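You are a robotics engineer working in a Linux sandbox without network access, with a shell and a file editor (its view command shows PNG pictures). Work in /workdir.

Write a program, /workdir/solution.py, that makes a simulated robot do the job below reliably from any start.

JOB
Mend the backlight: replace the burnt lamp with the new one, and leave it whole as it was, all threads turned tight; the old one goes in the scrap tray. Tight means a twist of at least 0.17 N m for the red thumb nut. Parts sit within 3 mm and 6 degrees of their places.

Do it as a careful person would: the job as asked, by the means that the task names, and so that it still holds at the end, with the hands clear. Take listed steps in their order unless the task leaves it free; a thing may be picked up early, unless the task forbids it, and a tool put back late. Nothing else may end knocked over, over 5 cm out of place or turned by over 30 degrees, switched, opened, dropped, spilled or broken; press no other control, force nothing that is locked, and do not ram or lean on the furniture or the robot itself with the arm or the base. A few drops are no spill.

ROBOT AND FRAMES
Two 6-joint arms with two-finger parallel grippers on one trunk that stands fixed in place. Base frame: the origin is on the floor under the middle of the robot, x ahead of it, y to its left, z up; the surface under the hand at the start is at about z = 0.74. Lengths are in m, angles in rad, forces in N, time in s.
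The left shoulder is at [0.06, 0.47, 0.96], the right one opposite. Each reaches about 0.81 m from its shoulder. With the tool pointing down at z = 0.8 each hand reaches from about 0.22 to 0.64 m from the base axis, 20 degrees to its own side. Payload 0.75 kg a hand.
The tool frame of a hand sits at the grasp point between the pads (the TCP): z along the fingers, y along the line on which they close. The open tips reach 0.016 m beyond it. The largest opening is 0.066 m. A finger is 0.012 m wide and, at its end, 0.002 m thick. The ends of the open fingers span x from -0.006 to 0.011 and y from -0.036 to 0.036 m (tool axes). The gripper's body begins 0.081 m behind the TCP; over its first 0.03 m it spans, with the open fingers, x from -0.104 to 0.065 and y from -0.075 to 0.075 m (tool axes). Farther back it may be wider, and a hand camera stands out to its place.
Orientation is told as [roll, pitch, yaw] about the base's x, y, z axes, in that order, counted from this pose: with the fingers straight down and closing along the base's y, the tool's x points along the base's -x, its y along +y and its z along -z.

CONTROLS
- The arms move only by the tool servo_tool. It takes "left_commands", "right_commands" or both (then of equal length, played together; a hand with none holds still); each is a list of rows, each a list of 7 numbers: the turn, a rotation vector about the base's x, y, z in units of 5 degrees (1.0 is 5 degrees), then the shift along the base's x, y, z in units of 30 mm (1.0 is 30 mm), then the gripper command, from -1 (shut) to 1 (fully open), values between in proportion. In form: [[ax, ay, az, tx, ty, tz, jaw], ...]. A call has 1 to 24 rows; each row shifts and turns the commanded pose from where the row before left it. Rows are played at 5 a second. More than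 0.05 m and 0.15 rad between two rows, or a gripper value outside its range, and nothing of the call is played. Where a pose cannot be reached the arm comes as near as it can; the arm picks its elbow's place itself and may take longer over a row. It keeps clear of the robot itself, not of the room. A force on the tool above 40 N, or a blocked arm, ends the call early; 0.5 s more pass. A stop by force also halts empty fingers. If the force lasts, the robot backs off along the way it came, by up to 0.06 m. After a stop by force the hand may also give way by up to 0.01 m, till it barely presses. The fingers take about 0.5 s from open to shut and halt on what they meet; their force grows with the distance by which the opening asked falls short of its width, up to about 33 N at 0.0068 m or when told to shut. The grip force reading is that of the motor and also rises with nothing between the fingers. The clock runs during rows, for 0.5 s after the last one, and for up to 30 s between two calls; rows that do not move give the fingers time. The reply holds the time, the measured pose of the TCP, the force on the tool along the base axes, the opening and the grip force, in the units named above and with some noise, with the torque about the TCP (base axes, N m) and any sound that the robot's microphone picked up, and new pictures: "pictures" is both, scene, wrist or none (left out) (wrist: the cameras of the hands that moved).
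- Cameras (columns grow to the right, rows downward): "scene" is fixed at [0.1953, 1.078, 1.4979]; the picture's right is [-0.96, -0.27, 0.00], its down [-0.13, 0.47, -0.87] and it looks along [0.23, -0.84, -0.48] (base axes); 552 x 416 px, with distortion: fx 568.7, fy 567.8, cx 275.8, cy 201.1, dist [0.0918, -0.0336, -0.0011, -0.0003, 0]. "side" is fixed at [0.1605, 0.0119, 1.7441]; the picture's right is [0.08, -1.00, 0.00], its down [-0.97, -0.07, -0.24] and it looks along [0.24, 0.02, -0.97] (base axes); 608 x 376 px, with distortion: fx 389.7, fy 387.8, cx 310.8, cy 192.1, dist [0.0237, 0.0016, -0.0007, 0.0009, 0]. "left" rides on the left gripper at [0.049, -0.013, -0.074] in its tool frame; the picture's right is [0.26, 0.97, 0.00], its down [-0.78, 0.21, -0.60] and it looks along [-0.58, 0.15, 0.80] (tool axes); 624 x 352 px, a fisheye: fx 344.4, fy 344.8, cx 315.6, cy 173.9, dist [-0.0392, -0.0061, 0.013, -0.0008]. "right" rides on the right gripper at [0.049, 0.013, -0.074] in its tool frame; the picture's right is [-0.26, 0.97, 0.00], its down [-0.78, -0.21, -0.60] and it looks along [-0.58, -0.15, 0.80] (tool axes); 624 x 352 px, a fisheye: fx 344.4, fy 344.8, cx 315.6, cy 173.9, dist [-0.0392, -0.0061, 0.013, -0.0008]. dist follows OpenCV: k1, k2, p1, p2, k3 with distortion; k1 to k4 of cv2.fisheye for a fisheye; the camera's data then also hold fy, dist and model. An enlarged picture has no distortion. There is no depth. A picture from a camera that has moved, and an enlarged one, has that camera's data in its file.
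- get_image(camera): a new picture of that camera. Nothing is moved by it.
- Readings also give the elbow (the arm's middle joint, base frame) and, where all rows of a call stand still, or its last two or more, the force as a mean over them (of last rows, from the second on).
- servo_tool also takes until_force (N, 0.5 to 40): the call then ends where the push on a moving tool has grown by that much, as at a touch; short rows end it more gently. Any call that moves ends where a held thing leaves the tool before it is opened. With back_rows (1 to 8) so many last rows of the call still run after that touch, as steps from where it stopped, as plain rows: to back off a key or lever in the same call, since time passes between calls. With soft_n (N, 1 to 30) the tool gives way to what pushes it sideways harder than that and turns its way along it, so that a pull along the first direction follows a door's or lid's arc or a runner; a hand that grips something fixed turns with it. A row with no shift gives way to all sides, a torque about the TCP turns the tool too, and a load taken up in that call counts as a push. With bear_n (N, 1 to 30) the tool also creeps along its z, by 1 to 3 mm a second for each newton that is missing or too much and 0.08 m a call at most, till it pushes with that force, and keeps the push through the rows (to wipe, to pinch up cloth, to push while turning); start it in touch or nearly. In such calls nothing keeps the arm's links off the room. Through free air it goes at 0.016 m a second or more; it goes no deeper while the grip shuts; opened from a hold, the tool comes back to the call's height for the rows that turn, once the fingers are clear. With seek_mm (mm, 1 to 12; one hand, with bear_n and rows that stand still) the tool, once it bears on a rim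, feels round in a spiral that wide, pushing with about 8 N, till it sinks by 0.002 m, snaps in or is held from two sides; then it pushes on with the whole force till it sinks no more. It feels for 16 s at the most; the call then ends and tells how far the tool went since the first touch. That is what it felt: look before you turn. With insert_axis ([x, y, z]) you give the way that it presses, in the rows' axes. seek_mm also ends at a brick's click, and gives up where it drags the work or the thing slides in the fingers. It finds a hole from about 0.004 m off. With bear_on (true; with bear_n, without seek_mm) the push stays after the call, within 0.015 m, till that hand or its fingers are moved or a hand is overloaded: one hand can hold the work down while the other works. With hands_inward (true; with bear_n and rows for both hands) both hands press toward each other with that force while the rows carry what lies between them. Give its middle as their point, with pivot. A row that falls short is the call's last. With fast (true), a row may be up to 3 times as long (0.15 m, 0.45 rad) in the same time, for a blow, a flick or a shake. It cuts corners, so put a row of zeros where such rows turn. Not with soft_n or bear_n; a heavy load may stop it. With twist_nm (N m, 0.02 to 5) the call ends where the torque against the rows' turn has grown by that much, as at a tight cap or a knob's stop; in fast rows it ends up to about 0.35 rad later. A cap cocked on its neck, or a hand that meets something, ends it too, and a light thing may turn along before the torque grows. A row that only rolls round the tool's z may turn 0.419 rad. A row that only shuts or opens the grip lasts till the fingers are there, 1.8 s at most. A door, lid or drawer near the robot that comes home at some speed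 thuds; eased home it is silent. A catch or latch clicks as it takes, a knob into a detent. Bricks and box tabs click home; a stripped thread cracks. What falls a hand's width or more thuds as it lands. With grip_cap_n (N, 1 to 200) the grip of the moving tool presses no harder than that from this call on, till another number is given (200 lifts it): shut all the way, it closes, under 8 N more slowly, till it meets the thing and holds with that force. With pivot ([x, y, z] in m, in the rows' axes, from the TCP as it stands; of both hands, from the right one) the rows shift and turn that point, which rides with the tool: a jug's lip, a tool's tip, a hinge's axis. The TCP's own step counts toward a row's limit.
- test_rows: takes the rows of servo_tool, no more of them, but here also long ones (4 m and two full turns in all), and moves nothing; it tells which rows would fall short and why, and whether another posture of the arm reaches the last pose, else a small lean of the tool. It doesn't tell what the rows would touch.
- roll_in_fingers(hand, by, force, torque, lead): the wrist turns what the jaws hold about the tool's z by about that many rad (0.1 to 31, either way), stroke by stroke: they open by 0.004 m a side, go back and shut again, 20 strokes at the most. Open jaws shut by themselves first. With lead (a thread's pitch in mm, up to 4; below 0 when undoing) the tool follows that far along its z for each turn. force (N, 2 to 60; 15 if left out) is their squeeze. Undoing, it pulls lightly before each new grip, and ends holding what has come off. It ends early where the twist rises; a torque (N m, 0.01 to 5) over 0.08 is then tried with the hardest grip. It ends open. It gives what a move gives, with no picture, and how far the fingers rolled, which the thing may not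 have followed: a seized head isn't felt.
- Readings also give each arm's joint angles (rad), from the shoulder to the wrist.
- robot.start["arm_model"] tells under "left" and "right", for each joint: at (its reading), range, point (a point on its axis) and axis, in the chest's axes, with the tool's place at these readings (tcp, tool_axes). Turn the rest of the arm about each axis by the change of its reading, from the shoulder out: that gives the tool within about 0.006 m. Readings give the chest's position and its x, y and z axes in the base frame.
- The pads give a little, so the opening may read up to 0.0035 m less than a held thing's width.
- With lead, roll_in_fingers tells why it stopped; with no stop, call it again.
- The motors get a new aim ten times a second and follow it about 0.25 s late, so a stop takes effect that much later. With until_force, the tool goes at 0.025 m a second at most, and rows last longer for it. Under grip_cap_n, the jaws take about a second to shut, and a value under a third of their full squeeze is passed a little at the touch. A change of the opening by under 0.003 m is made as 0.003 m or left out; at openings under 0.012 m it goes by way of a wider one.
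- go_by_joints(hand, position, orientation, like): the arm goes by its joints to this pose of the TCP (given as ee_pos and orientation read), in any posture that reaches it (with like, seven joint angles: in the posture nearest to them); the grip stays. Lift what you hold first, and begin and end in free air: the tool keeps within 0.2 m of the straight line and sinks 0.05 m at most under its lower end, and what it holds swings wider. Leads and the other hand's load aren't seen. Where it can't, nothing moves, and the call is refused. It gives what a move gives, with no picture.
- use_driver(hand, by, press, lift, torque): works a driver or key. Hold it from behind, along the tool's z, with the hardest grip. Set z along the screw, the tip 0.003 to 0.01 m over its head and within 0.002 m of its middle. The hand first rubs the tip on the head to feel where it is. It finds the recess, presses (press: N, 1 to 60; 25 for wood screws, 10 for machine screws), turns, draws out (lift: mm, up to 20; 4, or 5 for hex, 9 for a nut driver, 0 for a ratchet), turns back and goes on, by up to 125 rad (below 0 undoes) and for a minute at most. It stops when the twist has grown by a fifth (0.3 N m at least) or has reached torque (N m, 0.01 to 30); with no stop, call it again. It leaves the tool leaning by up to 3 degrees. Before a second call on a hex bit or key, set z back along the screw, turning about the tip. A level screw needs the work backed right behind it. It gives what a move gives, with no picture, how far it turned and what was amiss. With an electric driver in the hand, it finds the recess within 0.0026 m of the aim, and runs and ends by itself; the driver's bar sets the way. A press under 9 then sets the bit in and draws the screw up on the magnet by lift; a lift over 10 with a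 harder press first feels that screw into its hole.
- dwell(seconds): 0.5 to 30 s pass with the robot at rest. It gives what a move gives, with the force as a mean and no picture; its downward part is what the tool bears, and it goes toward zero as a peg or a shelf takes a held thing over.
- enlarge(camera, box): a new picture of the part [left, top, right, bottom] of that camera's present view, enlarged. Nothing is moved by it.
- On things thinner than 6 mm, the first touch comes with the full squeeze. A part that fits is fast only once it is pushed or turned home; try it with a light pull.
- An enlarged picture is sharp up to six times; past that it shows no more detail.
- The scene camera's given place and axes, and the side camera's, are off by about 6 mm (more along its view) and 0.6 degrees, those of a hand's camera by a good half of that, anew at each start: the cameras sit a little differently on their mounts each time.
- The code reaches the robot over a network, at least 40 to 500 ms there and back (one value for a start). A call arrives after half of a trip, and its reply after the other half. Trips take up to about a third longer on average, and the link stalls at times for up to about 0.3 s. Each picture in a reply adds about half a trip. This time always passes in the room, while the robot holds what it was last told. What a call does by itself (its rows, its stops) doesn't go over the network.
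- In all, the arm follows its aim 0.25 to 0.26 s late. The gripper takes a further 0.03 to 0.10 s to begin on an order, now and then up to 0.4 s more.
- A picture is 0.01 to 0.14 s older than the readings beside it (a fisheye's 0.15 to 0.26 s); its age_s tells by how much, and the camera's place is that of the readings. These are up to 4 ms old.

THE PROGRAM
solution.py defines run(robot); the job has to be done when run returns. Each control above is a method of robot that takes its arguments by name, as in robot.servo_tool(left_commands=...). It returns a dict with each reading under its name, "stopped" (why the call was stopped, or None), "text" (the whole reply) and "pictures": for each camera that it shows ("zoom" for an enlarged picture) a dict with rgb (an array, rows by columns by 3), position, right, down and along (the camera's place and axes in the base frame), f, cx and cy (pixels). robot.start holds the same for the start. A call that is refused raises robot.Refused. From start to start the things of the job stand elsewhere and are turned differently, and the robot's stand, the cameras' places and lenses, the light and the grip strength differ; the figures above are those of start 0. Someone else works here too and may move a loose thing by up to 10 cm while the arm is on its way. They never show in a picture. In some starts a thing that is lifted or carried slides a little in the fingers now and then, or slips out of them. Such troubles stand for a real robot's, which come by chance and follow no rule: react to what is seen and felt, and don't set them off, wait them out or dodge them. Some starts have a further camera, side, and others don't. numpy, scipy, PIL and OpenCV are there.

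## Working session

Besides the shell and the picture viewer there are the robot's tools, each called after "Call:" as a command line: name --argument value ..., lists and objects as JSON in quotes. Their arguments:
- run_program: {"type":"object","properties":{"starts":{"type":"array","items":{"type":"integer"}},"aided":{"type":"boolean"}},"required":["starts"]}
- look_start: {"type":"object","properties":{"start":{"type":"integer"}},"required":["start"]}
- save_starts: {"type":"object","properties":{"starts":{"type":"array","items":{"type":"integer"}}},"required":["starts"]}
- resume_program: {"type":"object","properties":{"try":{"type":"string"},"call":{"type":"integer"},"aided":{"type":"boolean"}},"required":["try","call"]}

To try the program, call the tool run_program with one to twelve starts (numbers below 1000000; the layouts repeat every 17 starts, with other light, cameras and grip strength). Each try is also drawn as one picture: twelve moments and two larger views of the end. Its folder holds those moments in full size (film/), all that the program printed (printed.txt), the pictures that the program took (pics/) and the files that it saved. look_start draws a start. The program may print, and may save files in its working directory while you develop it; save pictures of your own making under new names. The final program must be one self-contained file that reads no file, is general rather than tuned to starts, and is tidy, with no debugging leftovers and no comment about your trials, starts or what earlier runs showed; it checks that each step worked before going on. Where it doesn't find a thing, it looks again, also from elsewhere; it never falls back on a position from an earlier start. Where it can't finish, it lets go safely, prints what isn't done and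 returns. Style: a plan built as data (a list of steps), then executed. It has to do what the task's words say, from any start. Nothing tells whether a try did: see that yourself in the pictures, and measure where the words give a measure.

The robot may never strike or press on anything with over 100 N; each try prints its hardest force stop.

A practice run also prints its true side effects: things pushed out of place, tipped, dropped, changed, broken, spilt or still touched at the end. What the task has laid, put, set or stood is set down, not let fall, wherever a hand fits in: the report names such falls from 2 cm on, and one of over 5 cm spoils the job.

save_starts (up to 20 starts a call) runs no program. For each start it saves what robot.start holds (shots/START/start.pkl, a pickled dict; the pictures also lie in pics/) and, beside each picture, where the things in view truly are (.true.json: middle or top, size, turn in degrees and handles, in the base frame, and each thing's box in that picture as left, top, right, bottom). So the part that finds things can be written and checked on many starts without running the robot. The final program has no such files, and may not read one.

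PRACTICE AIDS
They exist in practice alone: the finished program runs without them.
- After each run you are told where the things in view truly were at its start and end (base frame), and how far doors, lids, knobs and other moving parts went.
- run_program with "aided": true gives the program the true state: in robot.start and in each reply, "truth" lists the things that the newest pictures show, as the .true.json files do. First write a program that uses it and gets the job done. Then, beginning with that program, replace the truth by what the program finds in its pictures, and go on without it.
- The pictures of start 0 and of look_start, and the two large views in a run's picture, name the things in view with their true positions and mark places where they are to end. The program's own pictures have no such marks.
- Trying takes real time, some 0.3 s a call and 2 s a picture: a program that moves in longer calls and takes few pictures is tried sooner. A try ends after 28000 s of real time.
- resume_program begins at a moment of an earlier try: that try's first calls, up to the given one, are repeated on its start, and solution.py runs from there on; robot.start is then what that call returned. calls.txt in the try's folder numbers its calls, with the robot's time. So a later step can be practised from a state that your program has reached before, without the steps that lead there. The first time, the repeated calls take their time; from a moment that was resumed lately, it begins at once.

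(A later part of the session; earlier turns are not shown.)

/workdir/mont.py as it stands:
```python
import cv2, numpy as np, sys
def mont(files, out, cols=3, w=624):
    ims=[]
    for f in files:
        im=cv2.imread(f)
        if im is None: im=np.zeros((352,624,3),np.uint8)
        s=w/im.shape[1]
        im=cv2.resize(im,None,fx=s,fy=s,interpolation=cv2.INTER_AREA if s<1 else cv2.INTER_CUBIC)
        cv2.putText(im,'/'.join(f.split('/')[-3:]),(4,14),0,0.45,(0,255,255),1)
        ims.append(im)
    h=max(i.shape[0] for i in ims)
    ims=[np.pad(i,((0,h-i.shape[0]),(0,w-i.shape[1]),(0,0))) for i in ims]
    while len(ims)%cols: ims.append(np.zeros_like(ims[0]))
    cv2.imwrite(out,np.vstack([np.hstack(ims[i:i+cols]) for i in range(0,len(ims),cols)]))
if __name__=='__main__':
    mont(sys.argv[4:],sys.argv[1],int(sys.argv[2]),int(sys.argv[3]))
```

View /workdir/view/side.png

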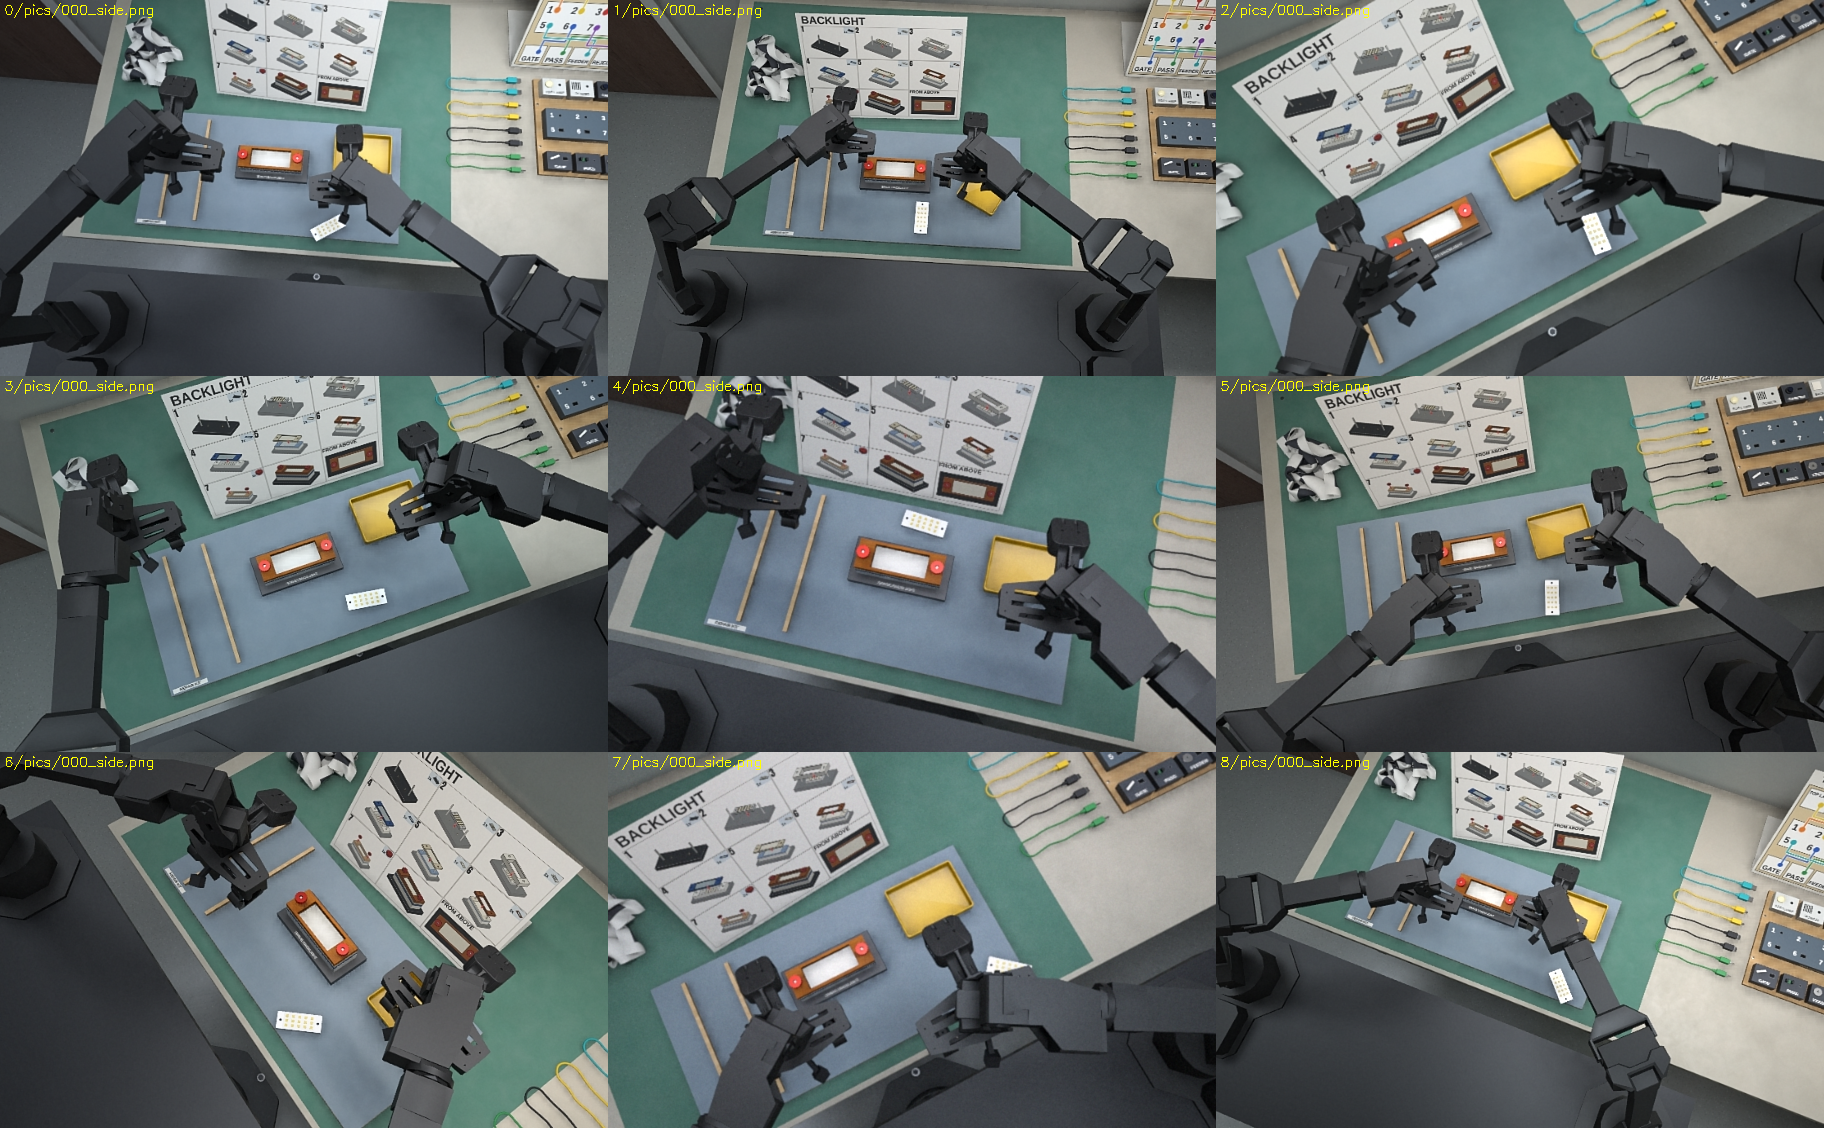

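View /workdir/view/scene.png

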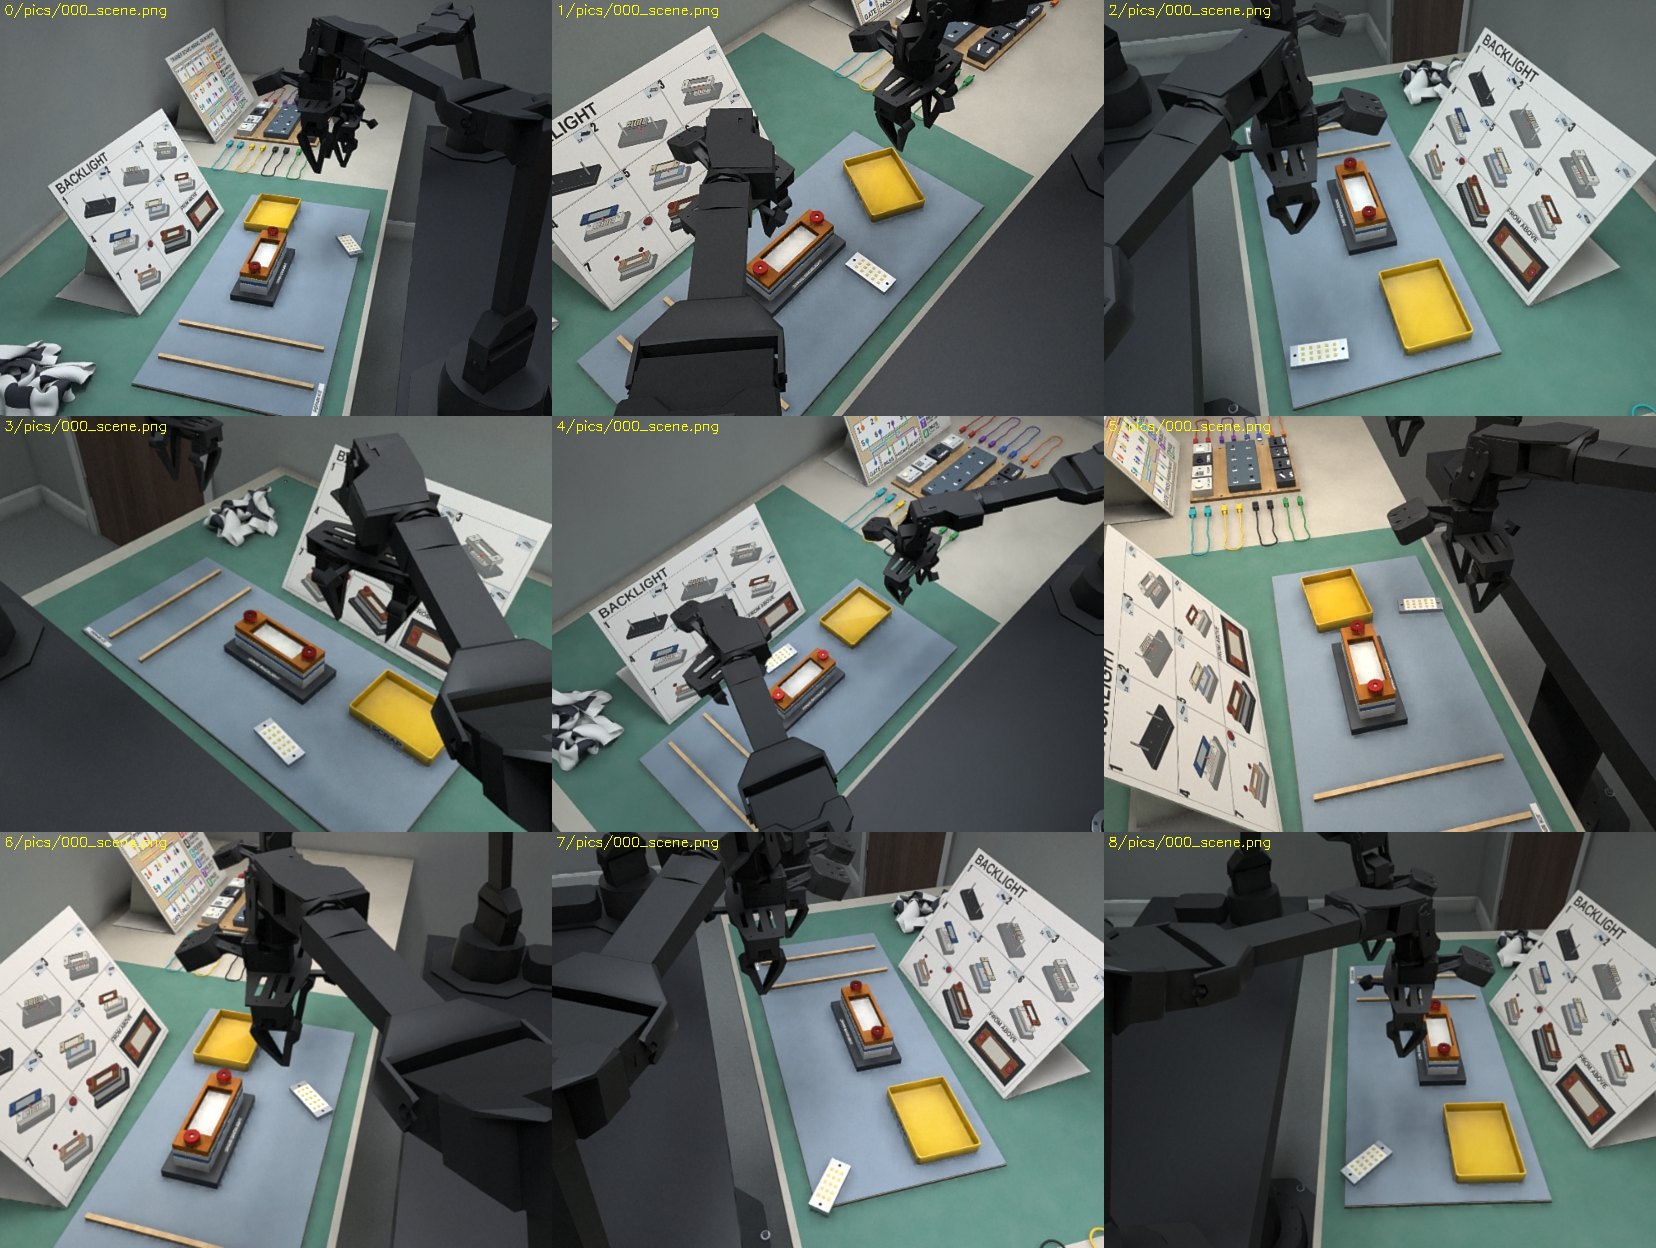

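```bash
cd /workdir && cat > solution.py <<'E'
import numpy as np, cv2
def run(robot):
    def z(cam, box, name):
        r=robot.enlarge(camera=cam, box=box)
        p=r['pictures']['zoom']
        print(name, p['rgb'].shape, {k:v for k,v in p.items() if k!='rgb'})
        cv2.imwrite(name+'.png', p['rgb'][...,::-1])
    print(robot.start.get('truth'))
    print([m for m in dir(robot) if not m.startswith('_')])
    z('side',[10,0,310,210],'leaf')
    z('side',[50,60,150,140],'l1')
    z('side',[110,30,210,110],'l2')
    z('side',[170,0,270,70],'l3')
    z('side',[70,105,170,175],'l4')
    z('side',[130,65,230,135],'l5')
    z('side',[190,30,290,100],'l6')
    z('side',[100,140,200,210],'l7')
    z('side',[160,95,260,165],'l8')
    z('scene',[210,145,310,265],'bl')
    z('scene',[175,320,255,380],'lamp')
E
```

```text
(no output)
```

Call:
run_program --starts '[2]' --aided true

```text
start 2: the program ran to its end; ended at 2 s after 11 calls; force stops 0; side effects: none; picture: runs/002_start2/film.png
truly, at the start (base frame, m): new lamp middle [0.342, -0.13, 0.753], turned -7.0 degrees; white reflector middle [0.475, 0.14, 0.774], turned -90.0 degrees; blue diffuser frame middle [0.475, 0.14, 0.788], turned -90.0 degrees; opal pane middle [0.475, 0.14, 0.796], turned -90.0 degrees; wooden field frame middle [0.475, 0.14, 0.806], turned -90.0 degrees; red thumb nut middle [0.475, 0.208, 0.819], turned -90.0 degrees; red thumb nut middle [0.475, 0.072, 0.819], turned -90.0 degrees; scrap tray top [0.52, -0.095, 0.752], turned 90.0 degrees; backlight base middle [0.475, 0.14, 0.786], turned -90.0 degrees; repair kit board middle [0.45, 0.14, 0.748], turned -90.0 degrees; scrap tray middle [0.52, -0.095, 0.76], turned -90.0 degrees; backlight leaflet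 middle [0.748, 0.089, 0.873], turned -81.0 degrees
truly, at the end (base frame, m): new lamp middle [0.342, -0.13, 0.753], turned -7.0 degrees; white reflector middle [0.475, 0.14, 0.774], turned -90.0 degrees; blue diffuser frame middle [0.475, 0.14, 0.788], turned -90.0 degrees; opal pane middle [0.475, 0.14, 0.796], turned -90.0 degrees; wooden field frame middle [0.475, 0.14, 0.806], turned -90.0 degrees; red thumb nut middle [0.475, 0.208, 0.819], turned -90.0 degrees; red thumb nut middle [0.475, 0.072, 0.819], turned -90.0 degrees; scrap tray top [0.52, -0.095, 0.752], turned 90.0 degrees; backlight base middle [0.475, 0.14, 0.786], turned -90.0 degrees; repair kit board middle [0.45, 0.14, 0.748], turned -90.0 degrees; scrap tray middle [0.52, -0.095, 0.76], turned -90.0 degrees; backlight leaflet middle [0.748, 0.089, 0.873], turned -81.0 degrees
([0.2165, 0.0748, 1.7084]), 'right': array([-0.4606, -0.8876,  0.    ]), 'down': array([-0.852 ,  0.4422, -0.2805]), 'along': array([ 0.249 , -0.1292, -0.9599]), 'f': 2399.8, 'cx': 1292.1, 'cy': 622.3, 'age_s': 0.035}
l2 (378, 608, 3) {'position': array([0.2165, 0.0748, 1.7084]), 'right': array([-0.4606, -0.8876,  0.    ]), 'down': array([-0.852 ,  0.4422, -0.2805]), 'along': array([ 0.249 , -0.1292, -0.9599]), 'f': 2399.8, 'cx': 1011.7, 'cy': 764.3, 'age_s': 0.039}
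l3 (378, 608, 3) {'position': array([0.2165, 0.0748, 1.7084]), 'right': array([-0.4606, -0.8876,  0.    ]), 'down': array([-0.852 ,  0.4422, -0.2805]), 'along': array([ 0.249 , -0.1292, -0.9599]), 'f': 2750.2, 'cx': 792.7, 'cy': 1037.4, 'age_s': 0.023}
l4 (378, 608, 3) {'position': array([0.2165, 0.0748, 1.7084]), 'right': array([-0.4606, -0.8876,  0.    ]), 'down': array([-0.852 ,  0.4422, -0.2805]), 'along': array([ 0.249 , -0.1292, -0.9599]), 'f': 2737.4, 'cx': 1325.4, 'cy': 468.9, 'age_s': 0.041}
l5 (378, 608, 3) {'position': array([0.2165, 0.0748, 1.7084]), 'right': array([-0.4606, -0.8876,  0.    ]), 'down': array([-0.852 ,  0.4422, -0.2805]), 'along': array([ 0.249 , -0.1292, -0.9599]), 'f': 2737.4, 'cx': 1005.1, 'cy': 684.4, 'age_s': 0.035}
l6 (378, 608, 3) {'position': array([0.2165, 0.0748, 1.7084]), 'right': array([-0.4606, -0.8876,  0.    ]), 'down': array([-0.852 ,  0.4422, -0.2805]), 'along': array([ 0.249 , -0.1292, -0.9599]), 'f': 2747.0, 'cx': 685.0, 'cy': 875.4, 'age_s': 0.029}
l7 (378, 608, 3) {'position': array([0.2165, 0.0748, 1.7084]), 'right': array([-0.4606, -0.8876,  0.    ]), 'down': array([-0.852 ,  0.4422, -0.2805]), 'along': array([ 0.249 , -0.1292, -0.9599]), 'f': 2737.4, 'cx': 1165.8, 'cy': 280.9, 'age_s': 0.023}
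l8 (378, 608, 3) {'position': array([0.2165, 0.0748, 1.7084]), 'right': array([-0.4606, -0.8876,  0.    ]), 'down': array([-0.852 ,  0.4422, -0.2805]), 'along': array([ 0.249 , -0.1292, -0.9599]), 'f': 2737.4, 'cx': 844.6, 'cy': 523.3, 'age_s': 0.017}
bl (417, 552, 3) {'position': array([ 0.3256, -0.5461,  1.4819]), 'right': array([ 0.9618, -0.2738,  0.    ]), 'down': array([-0.1943, -0.6826, -0.7045]), 'along': array([ 0.1929,  0.6775, -0.7098]), 'f': 1867.6, 'cx': 330.6, 'cy': 194.9, 'age_s': 0.034}
lamp (417, 552, 3) {'position': array([ 0.3256, -0.5461,  1.4819]), 'right': array([ 0.9618, -0.2738,  0.    ]), 'down': array([-0.1943, -0.6826, -0.7045]), 'along': array([ 0.1929,  0.6775, -0.7098]), 'f': 3731.9, 'cx': 694.7, 'cy': -818.6, 'age_s': 0.028}
```

```bash
cd /workdir && ls runs/002_start2 runs/002_start2/* | head -60; head -c 2500 runs/002_start2/printed.txt; cd runs/002_start2; python3 ../../mont.py ../../view/leaf.png 3 608 l1.png l2.png l3.png l4.png l5.png l6.png l7.png l8.png bl.png lamp.png
```

```text
runs/002_start2/bl.png
runs/002_start2/calls.txt
runs/002_start2/film.png
runs/002_start2/l1.png
runs/002_start2/l2.png
runs/002_start2/l3.png
runs/002_start2/l4.png
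runs/002_start2/l5.png
runs/002_start2/l6.png
runs/002_start2/l7.png
runs/002_start2/l8.png
runs/002_start2/lamp.png
runs/002_start2/leaf.png
runs/002_start2/printed.txt
runs/002_start2/solution.py

runs/002_start2:
bl.png
calls.txt
film
film.png
l1.png
l2.png
l3.png
l4.png
l5.png
l6.png
l7.png
l8.png
lamp.png
leaf.png
pics
printed.txt
solution.py

runs/002_start2/film:
00_0s.png
01_0s.png
02_0s.png
03_0s.png
04_0s.png
05_0s.png
06_2s.png
07_2s.png
08_2s.png
09_2s.png
10_2s.png
11_2s.png

runs/002_start2/pics:
000_left.json
000_left.png
000_right.json
000_right.png
000_scene.json
000_scene.png
000_side.json
000_side.png
001_zoom.json
001_zoom.png
[{'name': 'new lamp', 'centre': [0.342, -0.13, 0.753], 'size': [0.086, 0.034, 0.01], 'yaw': -7.0, 'tilt': 0, 'foot_top_z': [0.748, 0.758]}, {'name': 'white reflector', 'centre': [0.475, 0.14, 0.774], 'size': [0.16, 0.056, 0.02], 'yaw': -90.0, 'tilt': 0, 'foot_top_z': [0.764, 0.784]}, {'name': 'blue diffuser frame', 'centre': [0.475, 0.14, 0.788], 'size': [0.16, 0.056, 0.008], 'yaw': -90.0, 'tilt': 0, 'foot_top_z': [0.784, 0.792]}, {'name': 'opal pane', 'centre': [0.475, 0.14, 0.796], 'size': [0.16, 0.056, 0.008], 'yaw': -90.0, 'tilt': 0, 'foot_top_z': [0.792, 0.8]}, {'name': 'wooden field frame', 'centre': [0.475, 0.14, 0.806], 'size': [0.16, 0.056, 0.012], 'yaw': -90.0, 'tilt': 0, 'foot_top_z': [0.8, 0.812]}, {'name': 'red thumb nut', 'centre': [0.475, 0.208, 0.819], 'size': [0.024, 0.024, 0.014], 'yaw': -90.0, 'tilt': 0, 'foot_top_z': [0.812, 0.826]}, {'name': 'red thumb nut', 'centre': [0.475, 0.072, 0.819], 'size': [0.024, 0.024, 0.014], 'yaw': -90.0, 'tilt': 0, 'foot_top_z': [0.812, 0.826]}, {'name': 'scrap tray', 'top': [0.52, -0.095, 0.752], 'size': [0.142, 0.102], 'yaw': 90.0}, {'name': 'backlight base', 'centre': [0.475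, 0.14, 0.786], 'size': [0.19, 0.09, 0.075], 'yaw': -90.0, 'tilt': 0, 'foot_top_z': [0.748, 0.823]}, {'name': 'repair kit board', 'centre': [0.45, 0.14, 0.748], 'size': [0.68, 0.32, 0.016], 'yaw': -90.0, 'tilt': 0, 'foot_top_z': [0.74, 0.756]}, {'name': 'scrap tray', 'centre': [0.52, -0.095, 0.76], 'size': [0.15, 0.11, 0.025], 'yaw': -90.0, 'tilt': 0, 'foot_top_z': [0.748, 0.773]}, {'name': 'backlight leaflet', 'centre': [0.748, 0.089, 0.873], 'size': [0.42, 0.193, 0.265], 'yaw': -81.0, 'tilt': 0, 'foot_top_z': [0.74, 1.005]}]
['Refused', 'start']
leaf (378, 608, 3) {'position': array([0.2165, 0.0748, 1.7084]), 'right': array([-0.4606, -0.8876,  0.    ]), 'down': array([-0.852 ,  0.4422, -0.2805]), 'along': array([ 0.249 , -0.1292, -0.9599]), 'f': 915.4, 'cx': 557.8, 'cy': 345.2, 'age_s': 0.018}
l1 (378, 608, 3) {'position': array([0.2165, 0.0748, 1.7084]), 'right': array([-0.4606, -0.8876,  0.    ]), 'down': array([-0.852 ,  0.4422, -0.2805]), 'along': array([ 0.249 , -0.1292, -0.9599]), 'f': 2399.8, 'cx': 1292.1, 'cy': 622.3, 'age_s': 0.035}
l2 (378, 608, 3) {'position': array([0.2165, 0.0748, 1.7084]), 'right': array([-0.4606, -0.8876,  0.    ]), 'down': array([-0.852 ,  0.4422, -0.2805]), 'along': array([ 0.249 , -0.1292, -0.9599]), 'f': 2399.8, 'cx': 1011.7, 'cy': 764.3, 'age_s': 0.039}
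l3 (378, 608, 3) {'position': array([0.21
```

View /workdir/view/leaf.png

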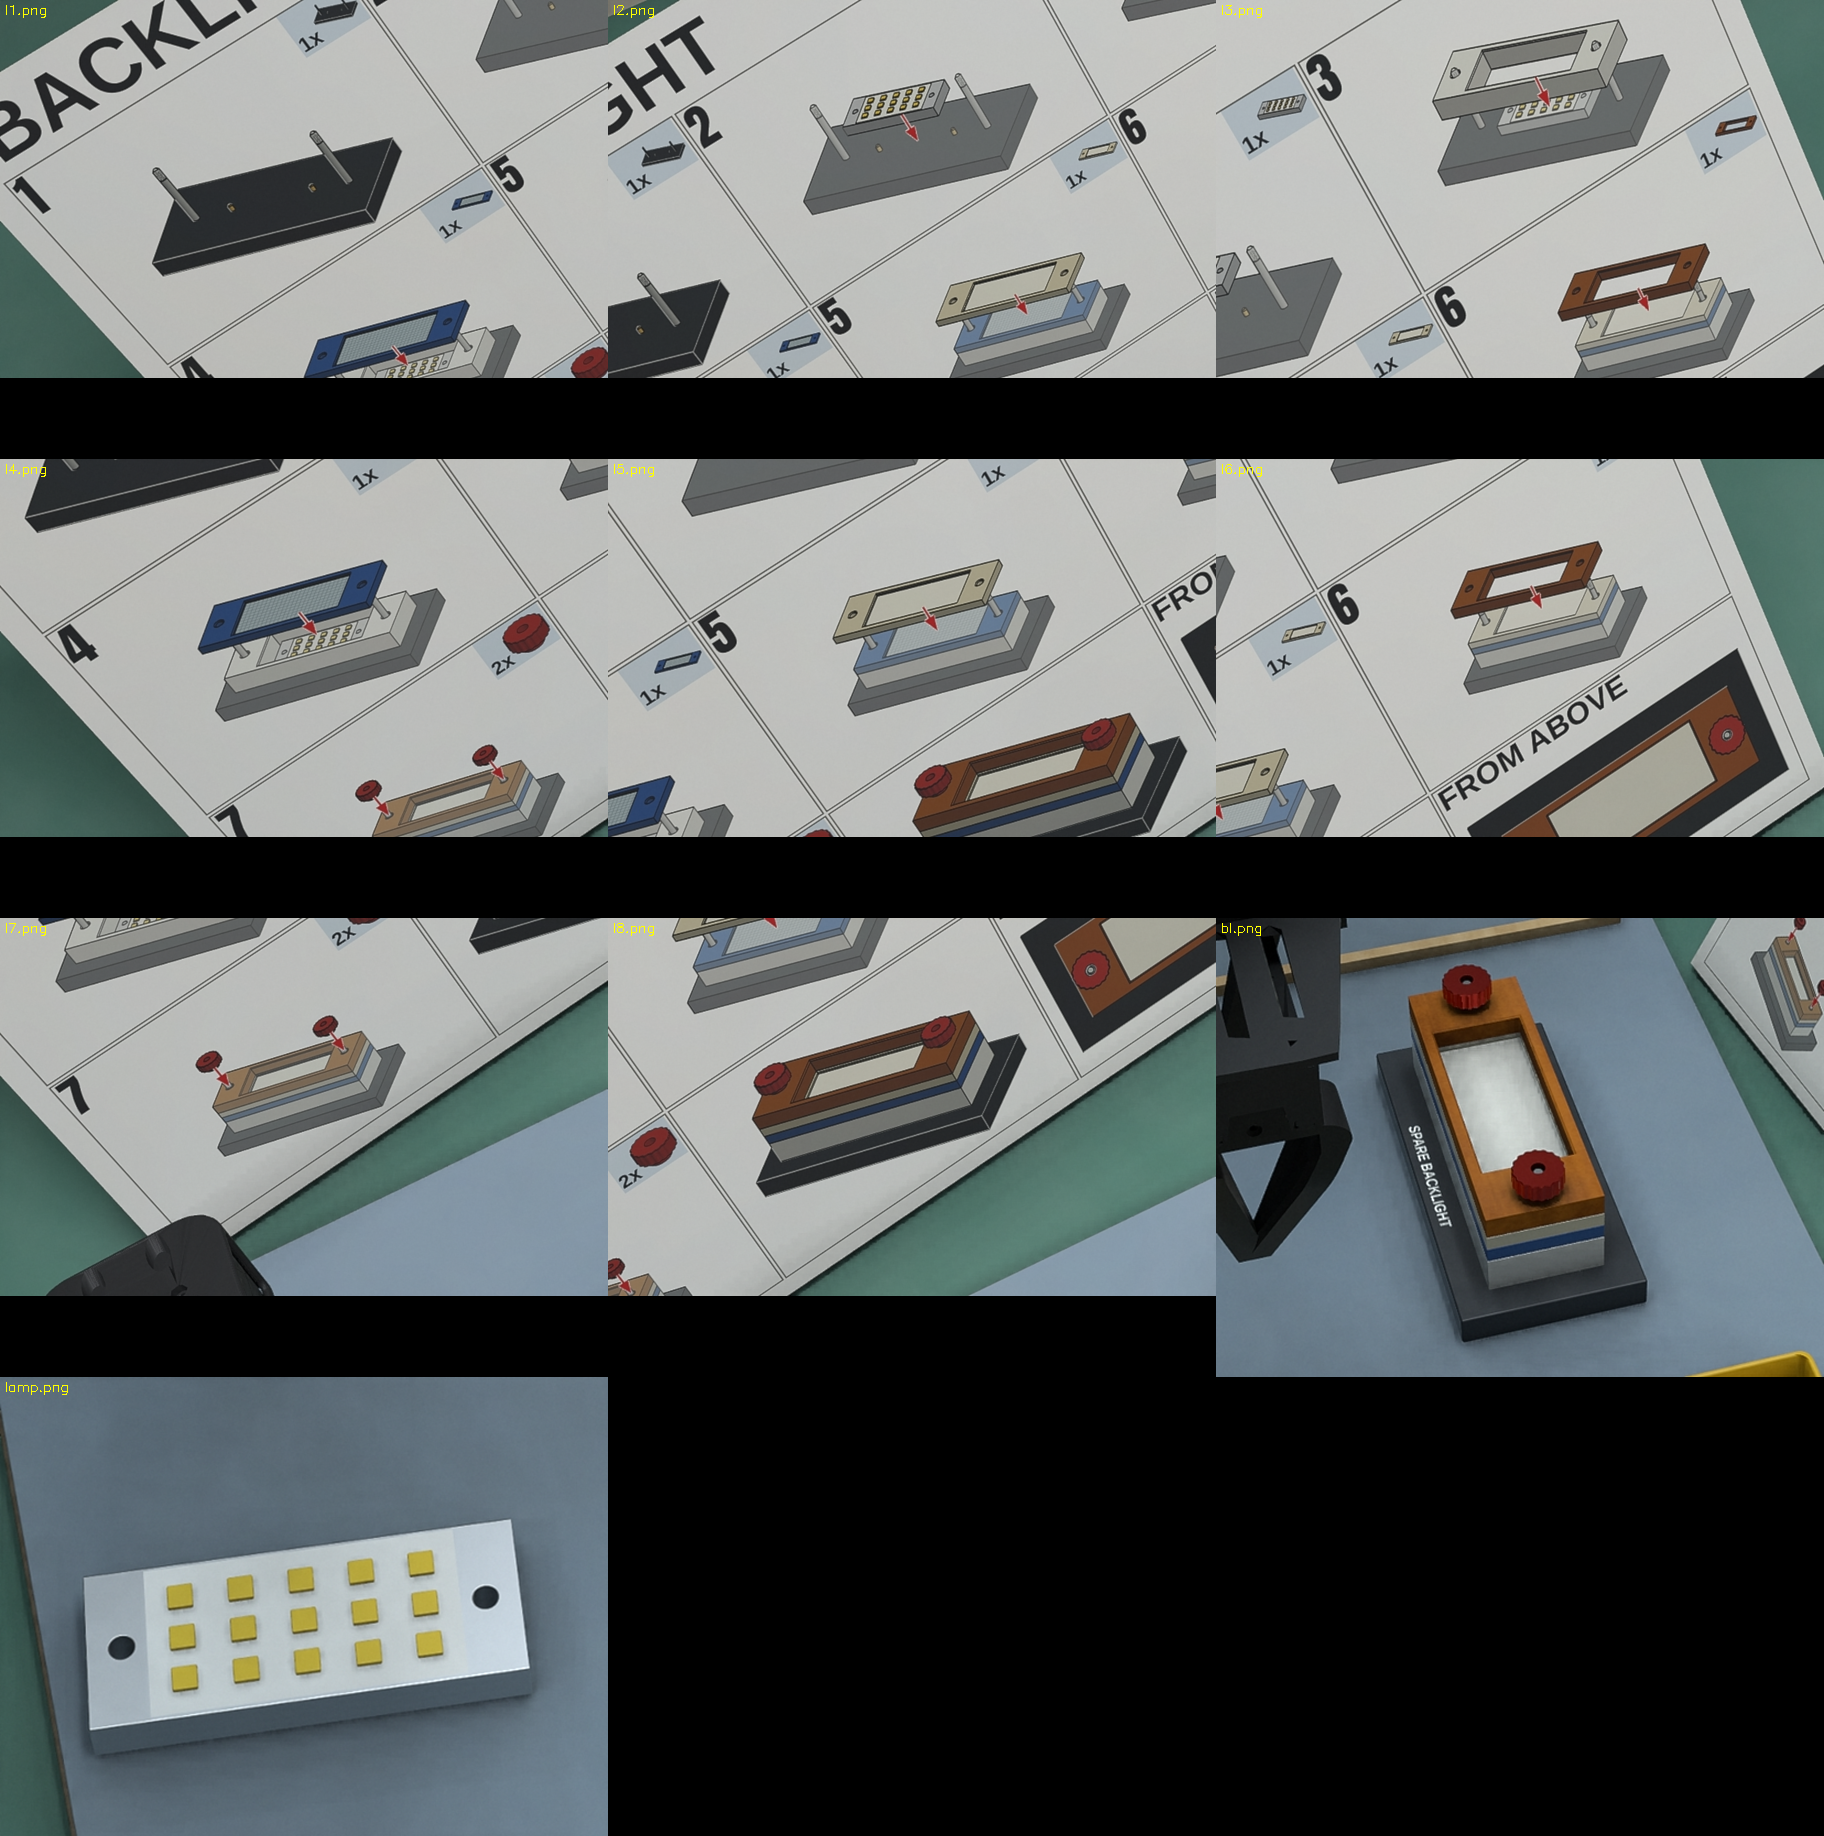

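```bash
cd /workdir && python3 -c "
import pickle, numpy as np
for s in range(17):
    d=pickle.load(open(f'shots/{s}/start.pkl','rb'))
    for h in ('left','right'):
        m=d['arm_model'][h]; p=np.array(m['point'])
        print(s,h,p[1],np.linalg.norm(p[3]-p[1]).round(4),np.linalg.norm(p[5]-p[3]).round(4),np.linalg.norm(np.array(m['tcp'])-p[5]).round(4), m['at'], d['pictures'][h]['f'],d['pictures'][h]['rgb'].shape, d['pictures'][h]['model'])
    print('   ',[(c,d['pictures'][c]['f'],d['pictures'][c]['rgb'].shape,d['pictures'][c]['model']) for c in ('scene','side')])
"
python3 mont.py view/wr.png 3 624 $(for i in 1 2 3 4 5 6; do echo shots/$i/pics/000_left.png shots/$i/pics/000_right.png; done)
```

```text
0 left [0.06 0.47 0.  ] 0.3059 0.3 0.1998 [0.68382, 0.03299, 0.0, 1.4186, 0.00017, 1.70362, 0.6812] 344.4 (352, 624, 3) fisheye
0 right [ 0.06 -0.47  0.  ] 0.3059 0.3 0.1997 [0.96621, 0.56461, 0.0, 1.03969, 0.00175, 1.55509, 0.9608] 344.4 (352, 624, 3) fisheye
    [('scene', 568.7, (416, 552, 3), 'radial'), ('side', 389.7, (376, 608, 3), 'radial')]
1 left [0.06 0.47 0.  ] 0.3059 0.3001 0.1997 [0.77388, 0.38327, 0.00017, 1.33361, 0.00035, 1.44251, 0.77021] 344.4 (352, 624, 3) fisheye
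1 right [ 0.06 -0.47  0.  ] 0.3059 0.3 0.1998 [0.90216, 0.25656, 0.0, 1.38579, -0.00122, 1.51425, 0.89937] 344.4 (352, 624, 3) fisheye
    [('scene', 563.0, (416, 552, 3), 'radial'), ('side', 509.6, (376, 608, 3), 'radial')]
2 left [0.06 0.47 0.  ] 0.3059 0.3 0.1997 [0.71558, 0.16458, 0.0, 1.58109, 0.0014, 1.4111, 0.71227] 344.4 (352, 624, 3) fisheye
2 right [ 0.06 -0.47  0.  ] 0.3059 0.3 0.1997 [0.93131, 0.40788, 0.0, 1.07268, 0.00384, 1.67674, 0.92433] 344.4 (352, 624, 3) fisheye
    [('scene', 537.6, (416, 552, 3), 'radial'), ('side', 509.6, (376, 608, 3), 'radial')]
3 left [0.06 0.47 0.  ] 0.3059 0.3 0.1997 [0.2597, 0.16406, 0.0, 1.47969, 0.00105, 1.5146, 0.25726] 344.4 (352, 624, 3) fisheye
3 right [ 0.06 -0.47  0.  ] 0.3059 0.2999 0.1997 [0.95173, 0.51191, 0.0, 0.91333, 0.00035, 1.73398, 0.94684] 344.4 (352, 624, 3) fisheye
    [('scene', 568.7, (416, 552, 3), 'radial'), ('side', 453.9, (376, 608, 3), 'radial')]
4 left [0.06 0.47 0.  ] 0.3058 0.3 0.1997 [0.43651, 0.05323, 0.0, 1.61617, -0.00105, 1.48789, 0.43354] 344.4 (352, 624, 3) fisheye
4 right [ 0.06 -0.47  0.  ] 0.3058 0.3 0.1997 [0.93113, 0.40858, 0.0, 1.29329, 0.00017, 1.45526, 0.92572] 344.4 (352, 624, 3) fisheye
    [('scene', 568.7, (416, 552, 3), 'radial'), ('side', 509.6, (376, 608, 3), 'radial')]
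5 left [0.06 0.47 0.  ] 0.3058 0.3 0.1997 [0.93009, 0.40684, 0.0, 1.29695, 0.0014, 1.45613, 0.92537] 344.4 (352, 624, 3) fisheye
5 right [ 0.06 -0.47  0.  ] 0.3058 0.3 0.1998 [0.70965, 0.12846, 0.0, 1.4111, 0.00297, 1.61879, 0.70546] 344.4 (352, 624, 3) fisheye
    [('scene', 512.2, (416, 552, 3), 'radial'), ('side', 404.7, (376, 608, 3), 'radial')]
6 left [0.06 0.47 0.  ] 0.3058 0.3001 0.1997 [0.93323, 0.41626, 0.0, 1.10252, 0.00175, 1.64078, 0.92799] 344.4 (352, 624, 3) fisheye
6 right [ 0.06 -0.47  0.  ] 0.3058 0.3 0.1997 [0.55292, 0.28519, 0.0, 1.39539, -0.00017, 1.47777, 0.54821] 344.4 (352, 624, 3) fisheye
    [('scene', 528.5, (416, 552, 3), 'radial'), ('side', 496.1, (376, 608, 3), 'radial')]
7 left [0.06 0.47 0.  ] 0.3059 0.2999 0.1997 [0.92206, 0.36076, 0.0, 1.27322, 0.00227, 1.52402, 0.91682] 344.4 (352, 624, 3) fisheye
7 right [ 0.06 -0.47  0.  ] 0.3058 0.3 0.1997 [1.0458, 0.16406, 0.0, 1.30882, -0.0007, 1.68354, 1.04126] 344.4 (352, 624, 3) fisheye
    [('scene', 513.2, (416, 552, 3), 'radial'), ('side', 509.6, (376, 608, 3), 'radial')]
8 left [0.06 0.47 0.  ] 0.3059 0.3 0.1997 [0.92729, 0.39567, 0.0, 1.31511, -0.00035, 1.4488, 0.9231] 344.4 (352, 624, 3) fisheye
8 right [ 0.06 -0.47  0.  ] 0.3058 0.3 0.1998 [0.76149, 0.33772, 0.0, 1.40098, 0.00262, 1.41703, 0.75608] 344.4 (352, 624, 3) fisheye
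    [('scene', 494.2, (416, 552, 3), 'radial'), ('side', 509.6, (376, 608, 3), 'radial')]
9 left [0.06 0.47 0.  ] 0.3059 0.2999 0.1997 [0.61418, 0.16842, 0.0, 1.40621, -0.00087, 1.58336, 0.61087] 344.4 (352, 624, 3) fisheye
9 right [ 0.06 -0.47  0.  ] 0.3058 0.3 0.1998 [1.04947, 0.20961, 0.0, 1.27287, 0.00052, 1.67464, 1.04406] 344.4 (352, 624, 3) fisheye
    [('scene', 551.1, (416, 552, 3), 'radial'), ('side', 495.7, (376, 608, 3), 'radial')]
10 left [0.06 0.47 0.  ] 0.3058 0.3 0.1997 [0.94614, 0.47665, 0.0, 0.98262, 0.00175, 1.69855, 0.94178] 344.4 (352, 624, 3) fisheye
10 right [ 0.06 -0.47  0.  ] 0.3059 0.2999 0.1997 [0.88244, 0.15202, 0.0, 1.40063, 0.00017, 1.60256, 0.8772] 344.4 (352, 624, 3) fisheye
    [('scene', 568.7, (416, 552, 3), 'radial'), ('side', 467.8, (376, 608, 3), 'radial')]
11 left [0.06 0.47 0.  ] 0.3058 0.3 0.1997 [0.89326, 0.21886, 0.0, 1.43204, 0.00035, 1.50831, 0.88994] 344.4 (352, 624, 3) fisheye
11 right [ 0.06 -0.47  0.  ] 0.3059 0.3 0.1997 [0.92171, 0.36495, 0.0, 1.36136, 0.00087, 1.43257, 0.91577] 344.4 (352, 624, 3) fisheye
    [('scene', 515.8, (416, 552, 3), 'radial'), ('side', 371.0, (376, 608, 3), 'radial')]
12 left [0.06 0.47 0.  ] 0.3059 0.3001 0.1997 [0.92974, 0.39619, 0.0, 1.18421, 0.0, 1.5783, 0.92485] 344.4 (352, 624, 3) fisheye
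12 right [ 0.06 -0.47  0.  ] 0.3059 0.3 0.1997 [0.89535, 0.22881, 0.0, 1.26816, 0.00367, 1.65736, 0.89012] 344.4 (352, 624, 3) fisheye
    [('scene', 568.7, (416, 552, 3), 'radial'), ('side', 509.6, (376, 608, 3), 'radial')]
13 left [0.06 0.47 0.  ] 0.3059 0.2999 0.1997 [0.88279, 0.17052, 0.0, 1.25053, -0.00052, 1.73782, 0.87895] 344.4 (352, 624, 3) fisheye
13 right [ 0.06 -0.47  0.  ] 0.3059 0.3 0.1997 [1.05872, 0.30543, 0.0, 1.07931, 0.00087, 1.77221, 1.05366] 344.4 (352, 624, 3) fisheye
    [('scene', 525.4, (416, 552, 3), 'radial'), ('side', 509.6, (376, 608, 3), 'radial')]
14 left [0.06 0.47 0.  ] 0.3059 0.2999 0.1997 [0.94771, 0.47857, 0.0, 1.09764, 0.00017, 1.58284, 0.94195] 344.4 (352, 624, 3) fisheye
14 right [ 0.06 -0.47  0.  ] 0.3058 0.3 0.1997 [0.50475, 0.14626, 0.0, 1.43065, -0.0014, 1.58005, 0.50248] 344.4 (352, 624, 3) fisheye
    [('scene', 489.5, (416, 552, 3), 'radial'), ('side', 397.4, (376, 608, 3), 'radial')]
15 left [0.06 0.47 0.  ] 0.3059 0.2999 0.1997 [0.93061, 0.40596, 0.00017, 1.29765, 0.00087, 1.45456, 0.92433] 344.4 (352, 624, 3) fisheye
15 right [ 0.06 -0.47  0.  ] 0.3058 0.2999 0.1997 [0.88331, 0.15464, 0.0, 1.42611, 0.00035, 1.57795, 0.87842] 344.4 (352, 624, 3) fisheye
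    [('scene', 568.7, (416, 552, 3), 'radial'), ('side', 483.0, (376, 608, 3), 'radial')]
16 left [0.06 0.47 0.  ] 0.3058 0.3 0.1997 [0.92345, 0.37333, 0.0, 1.13813, 0.00017, 1.64794, 0.91961] 344.4 (352, 624, 3) fisheye
16 right [ 0.06 -0.47  0.  ] 0.3059 0.3 0.1997 [0.88767, 0.18291, 0.0, 1.43676, 0.00087, 1.53502, 0.88314] 344.4 (352, 624, 3) fisheye
    [('scene', 525.8, (416, 552, 3), 'radial'), ('side', 407.2, (376, 608, 3), 'radial')]
```

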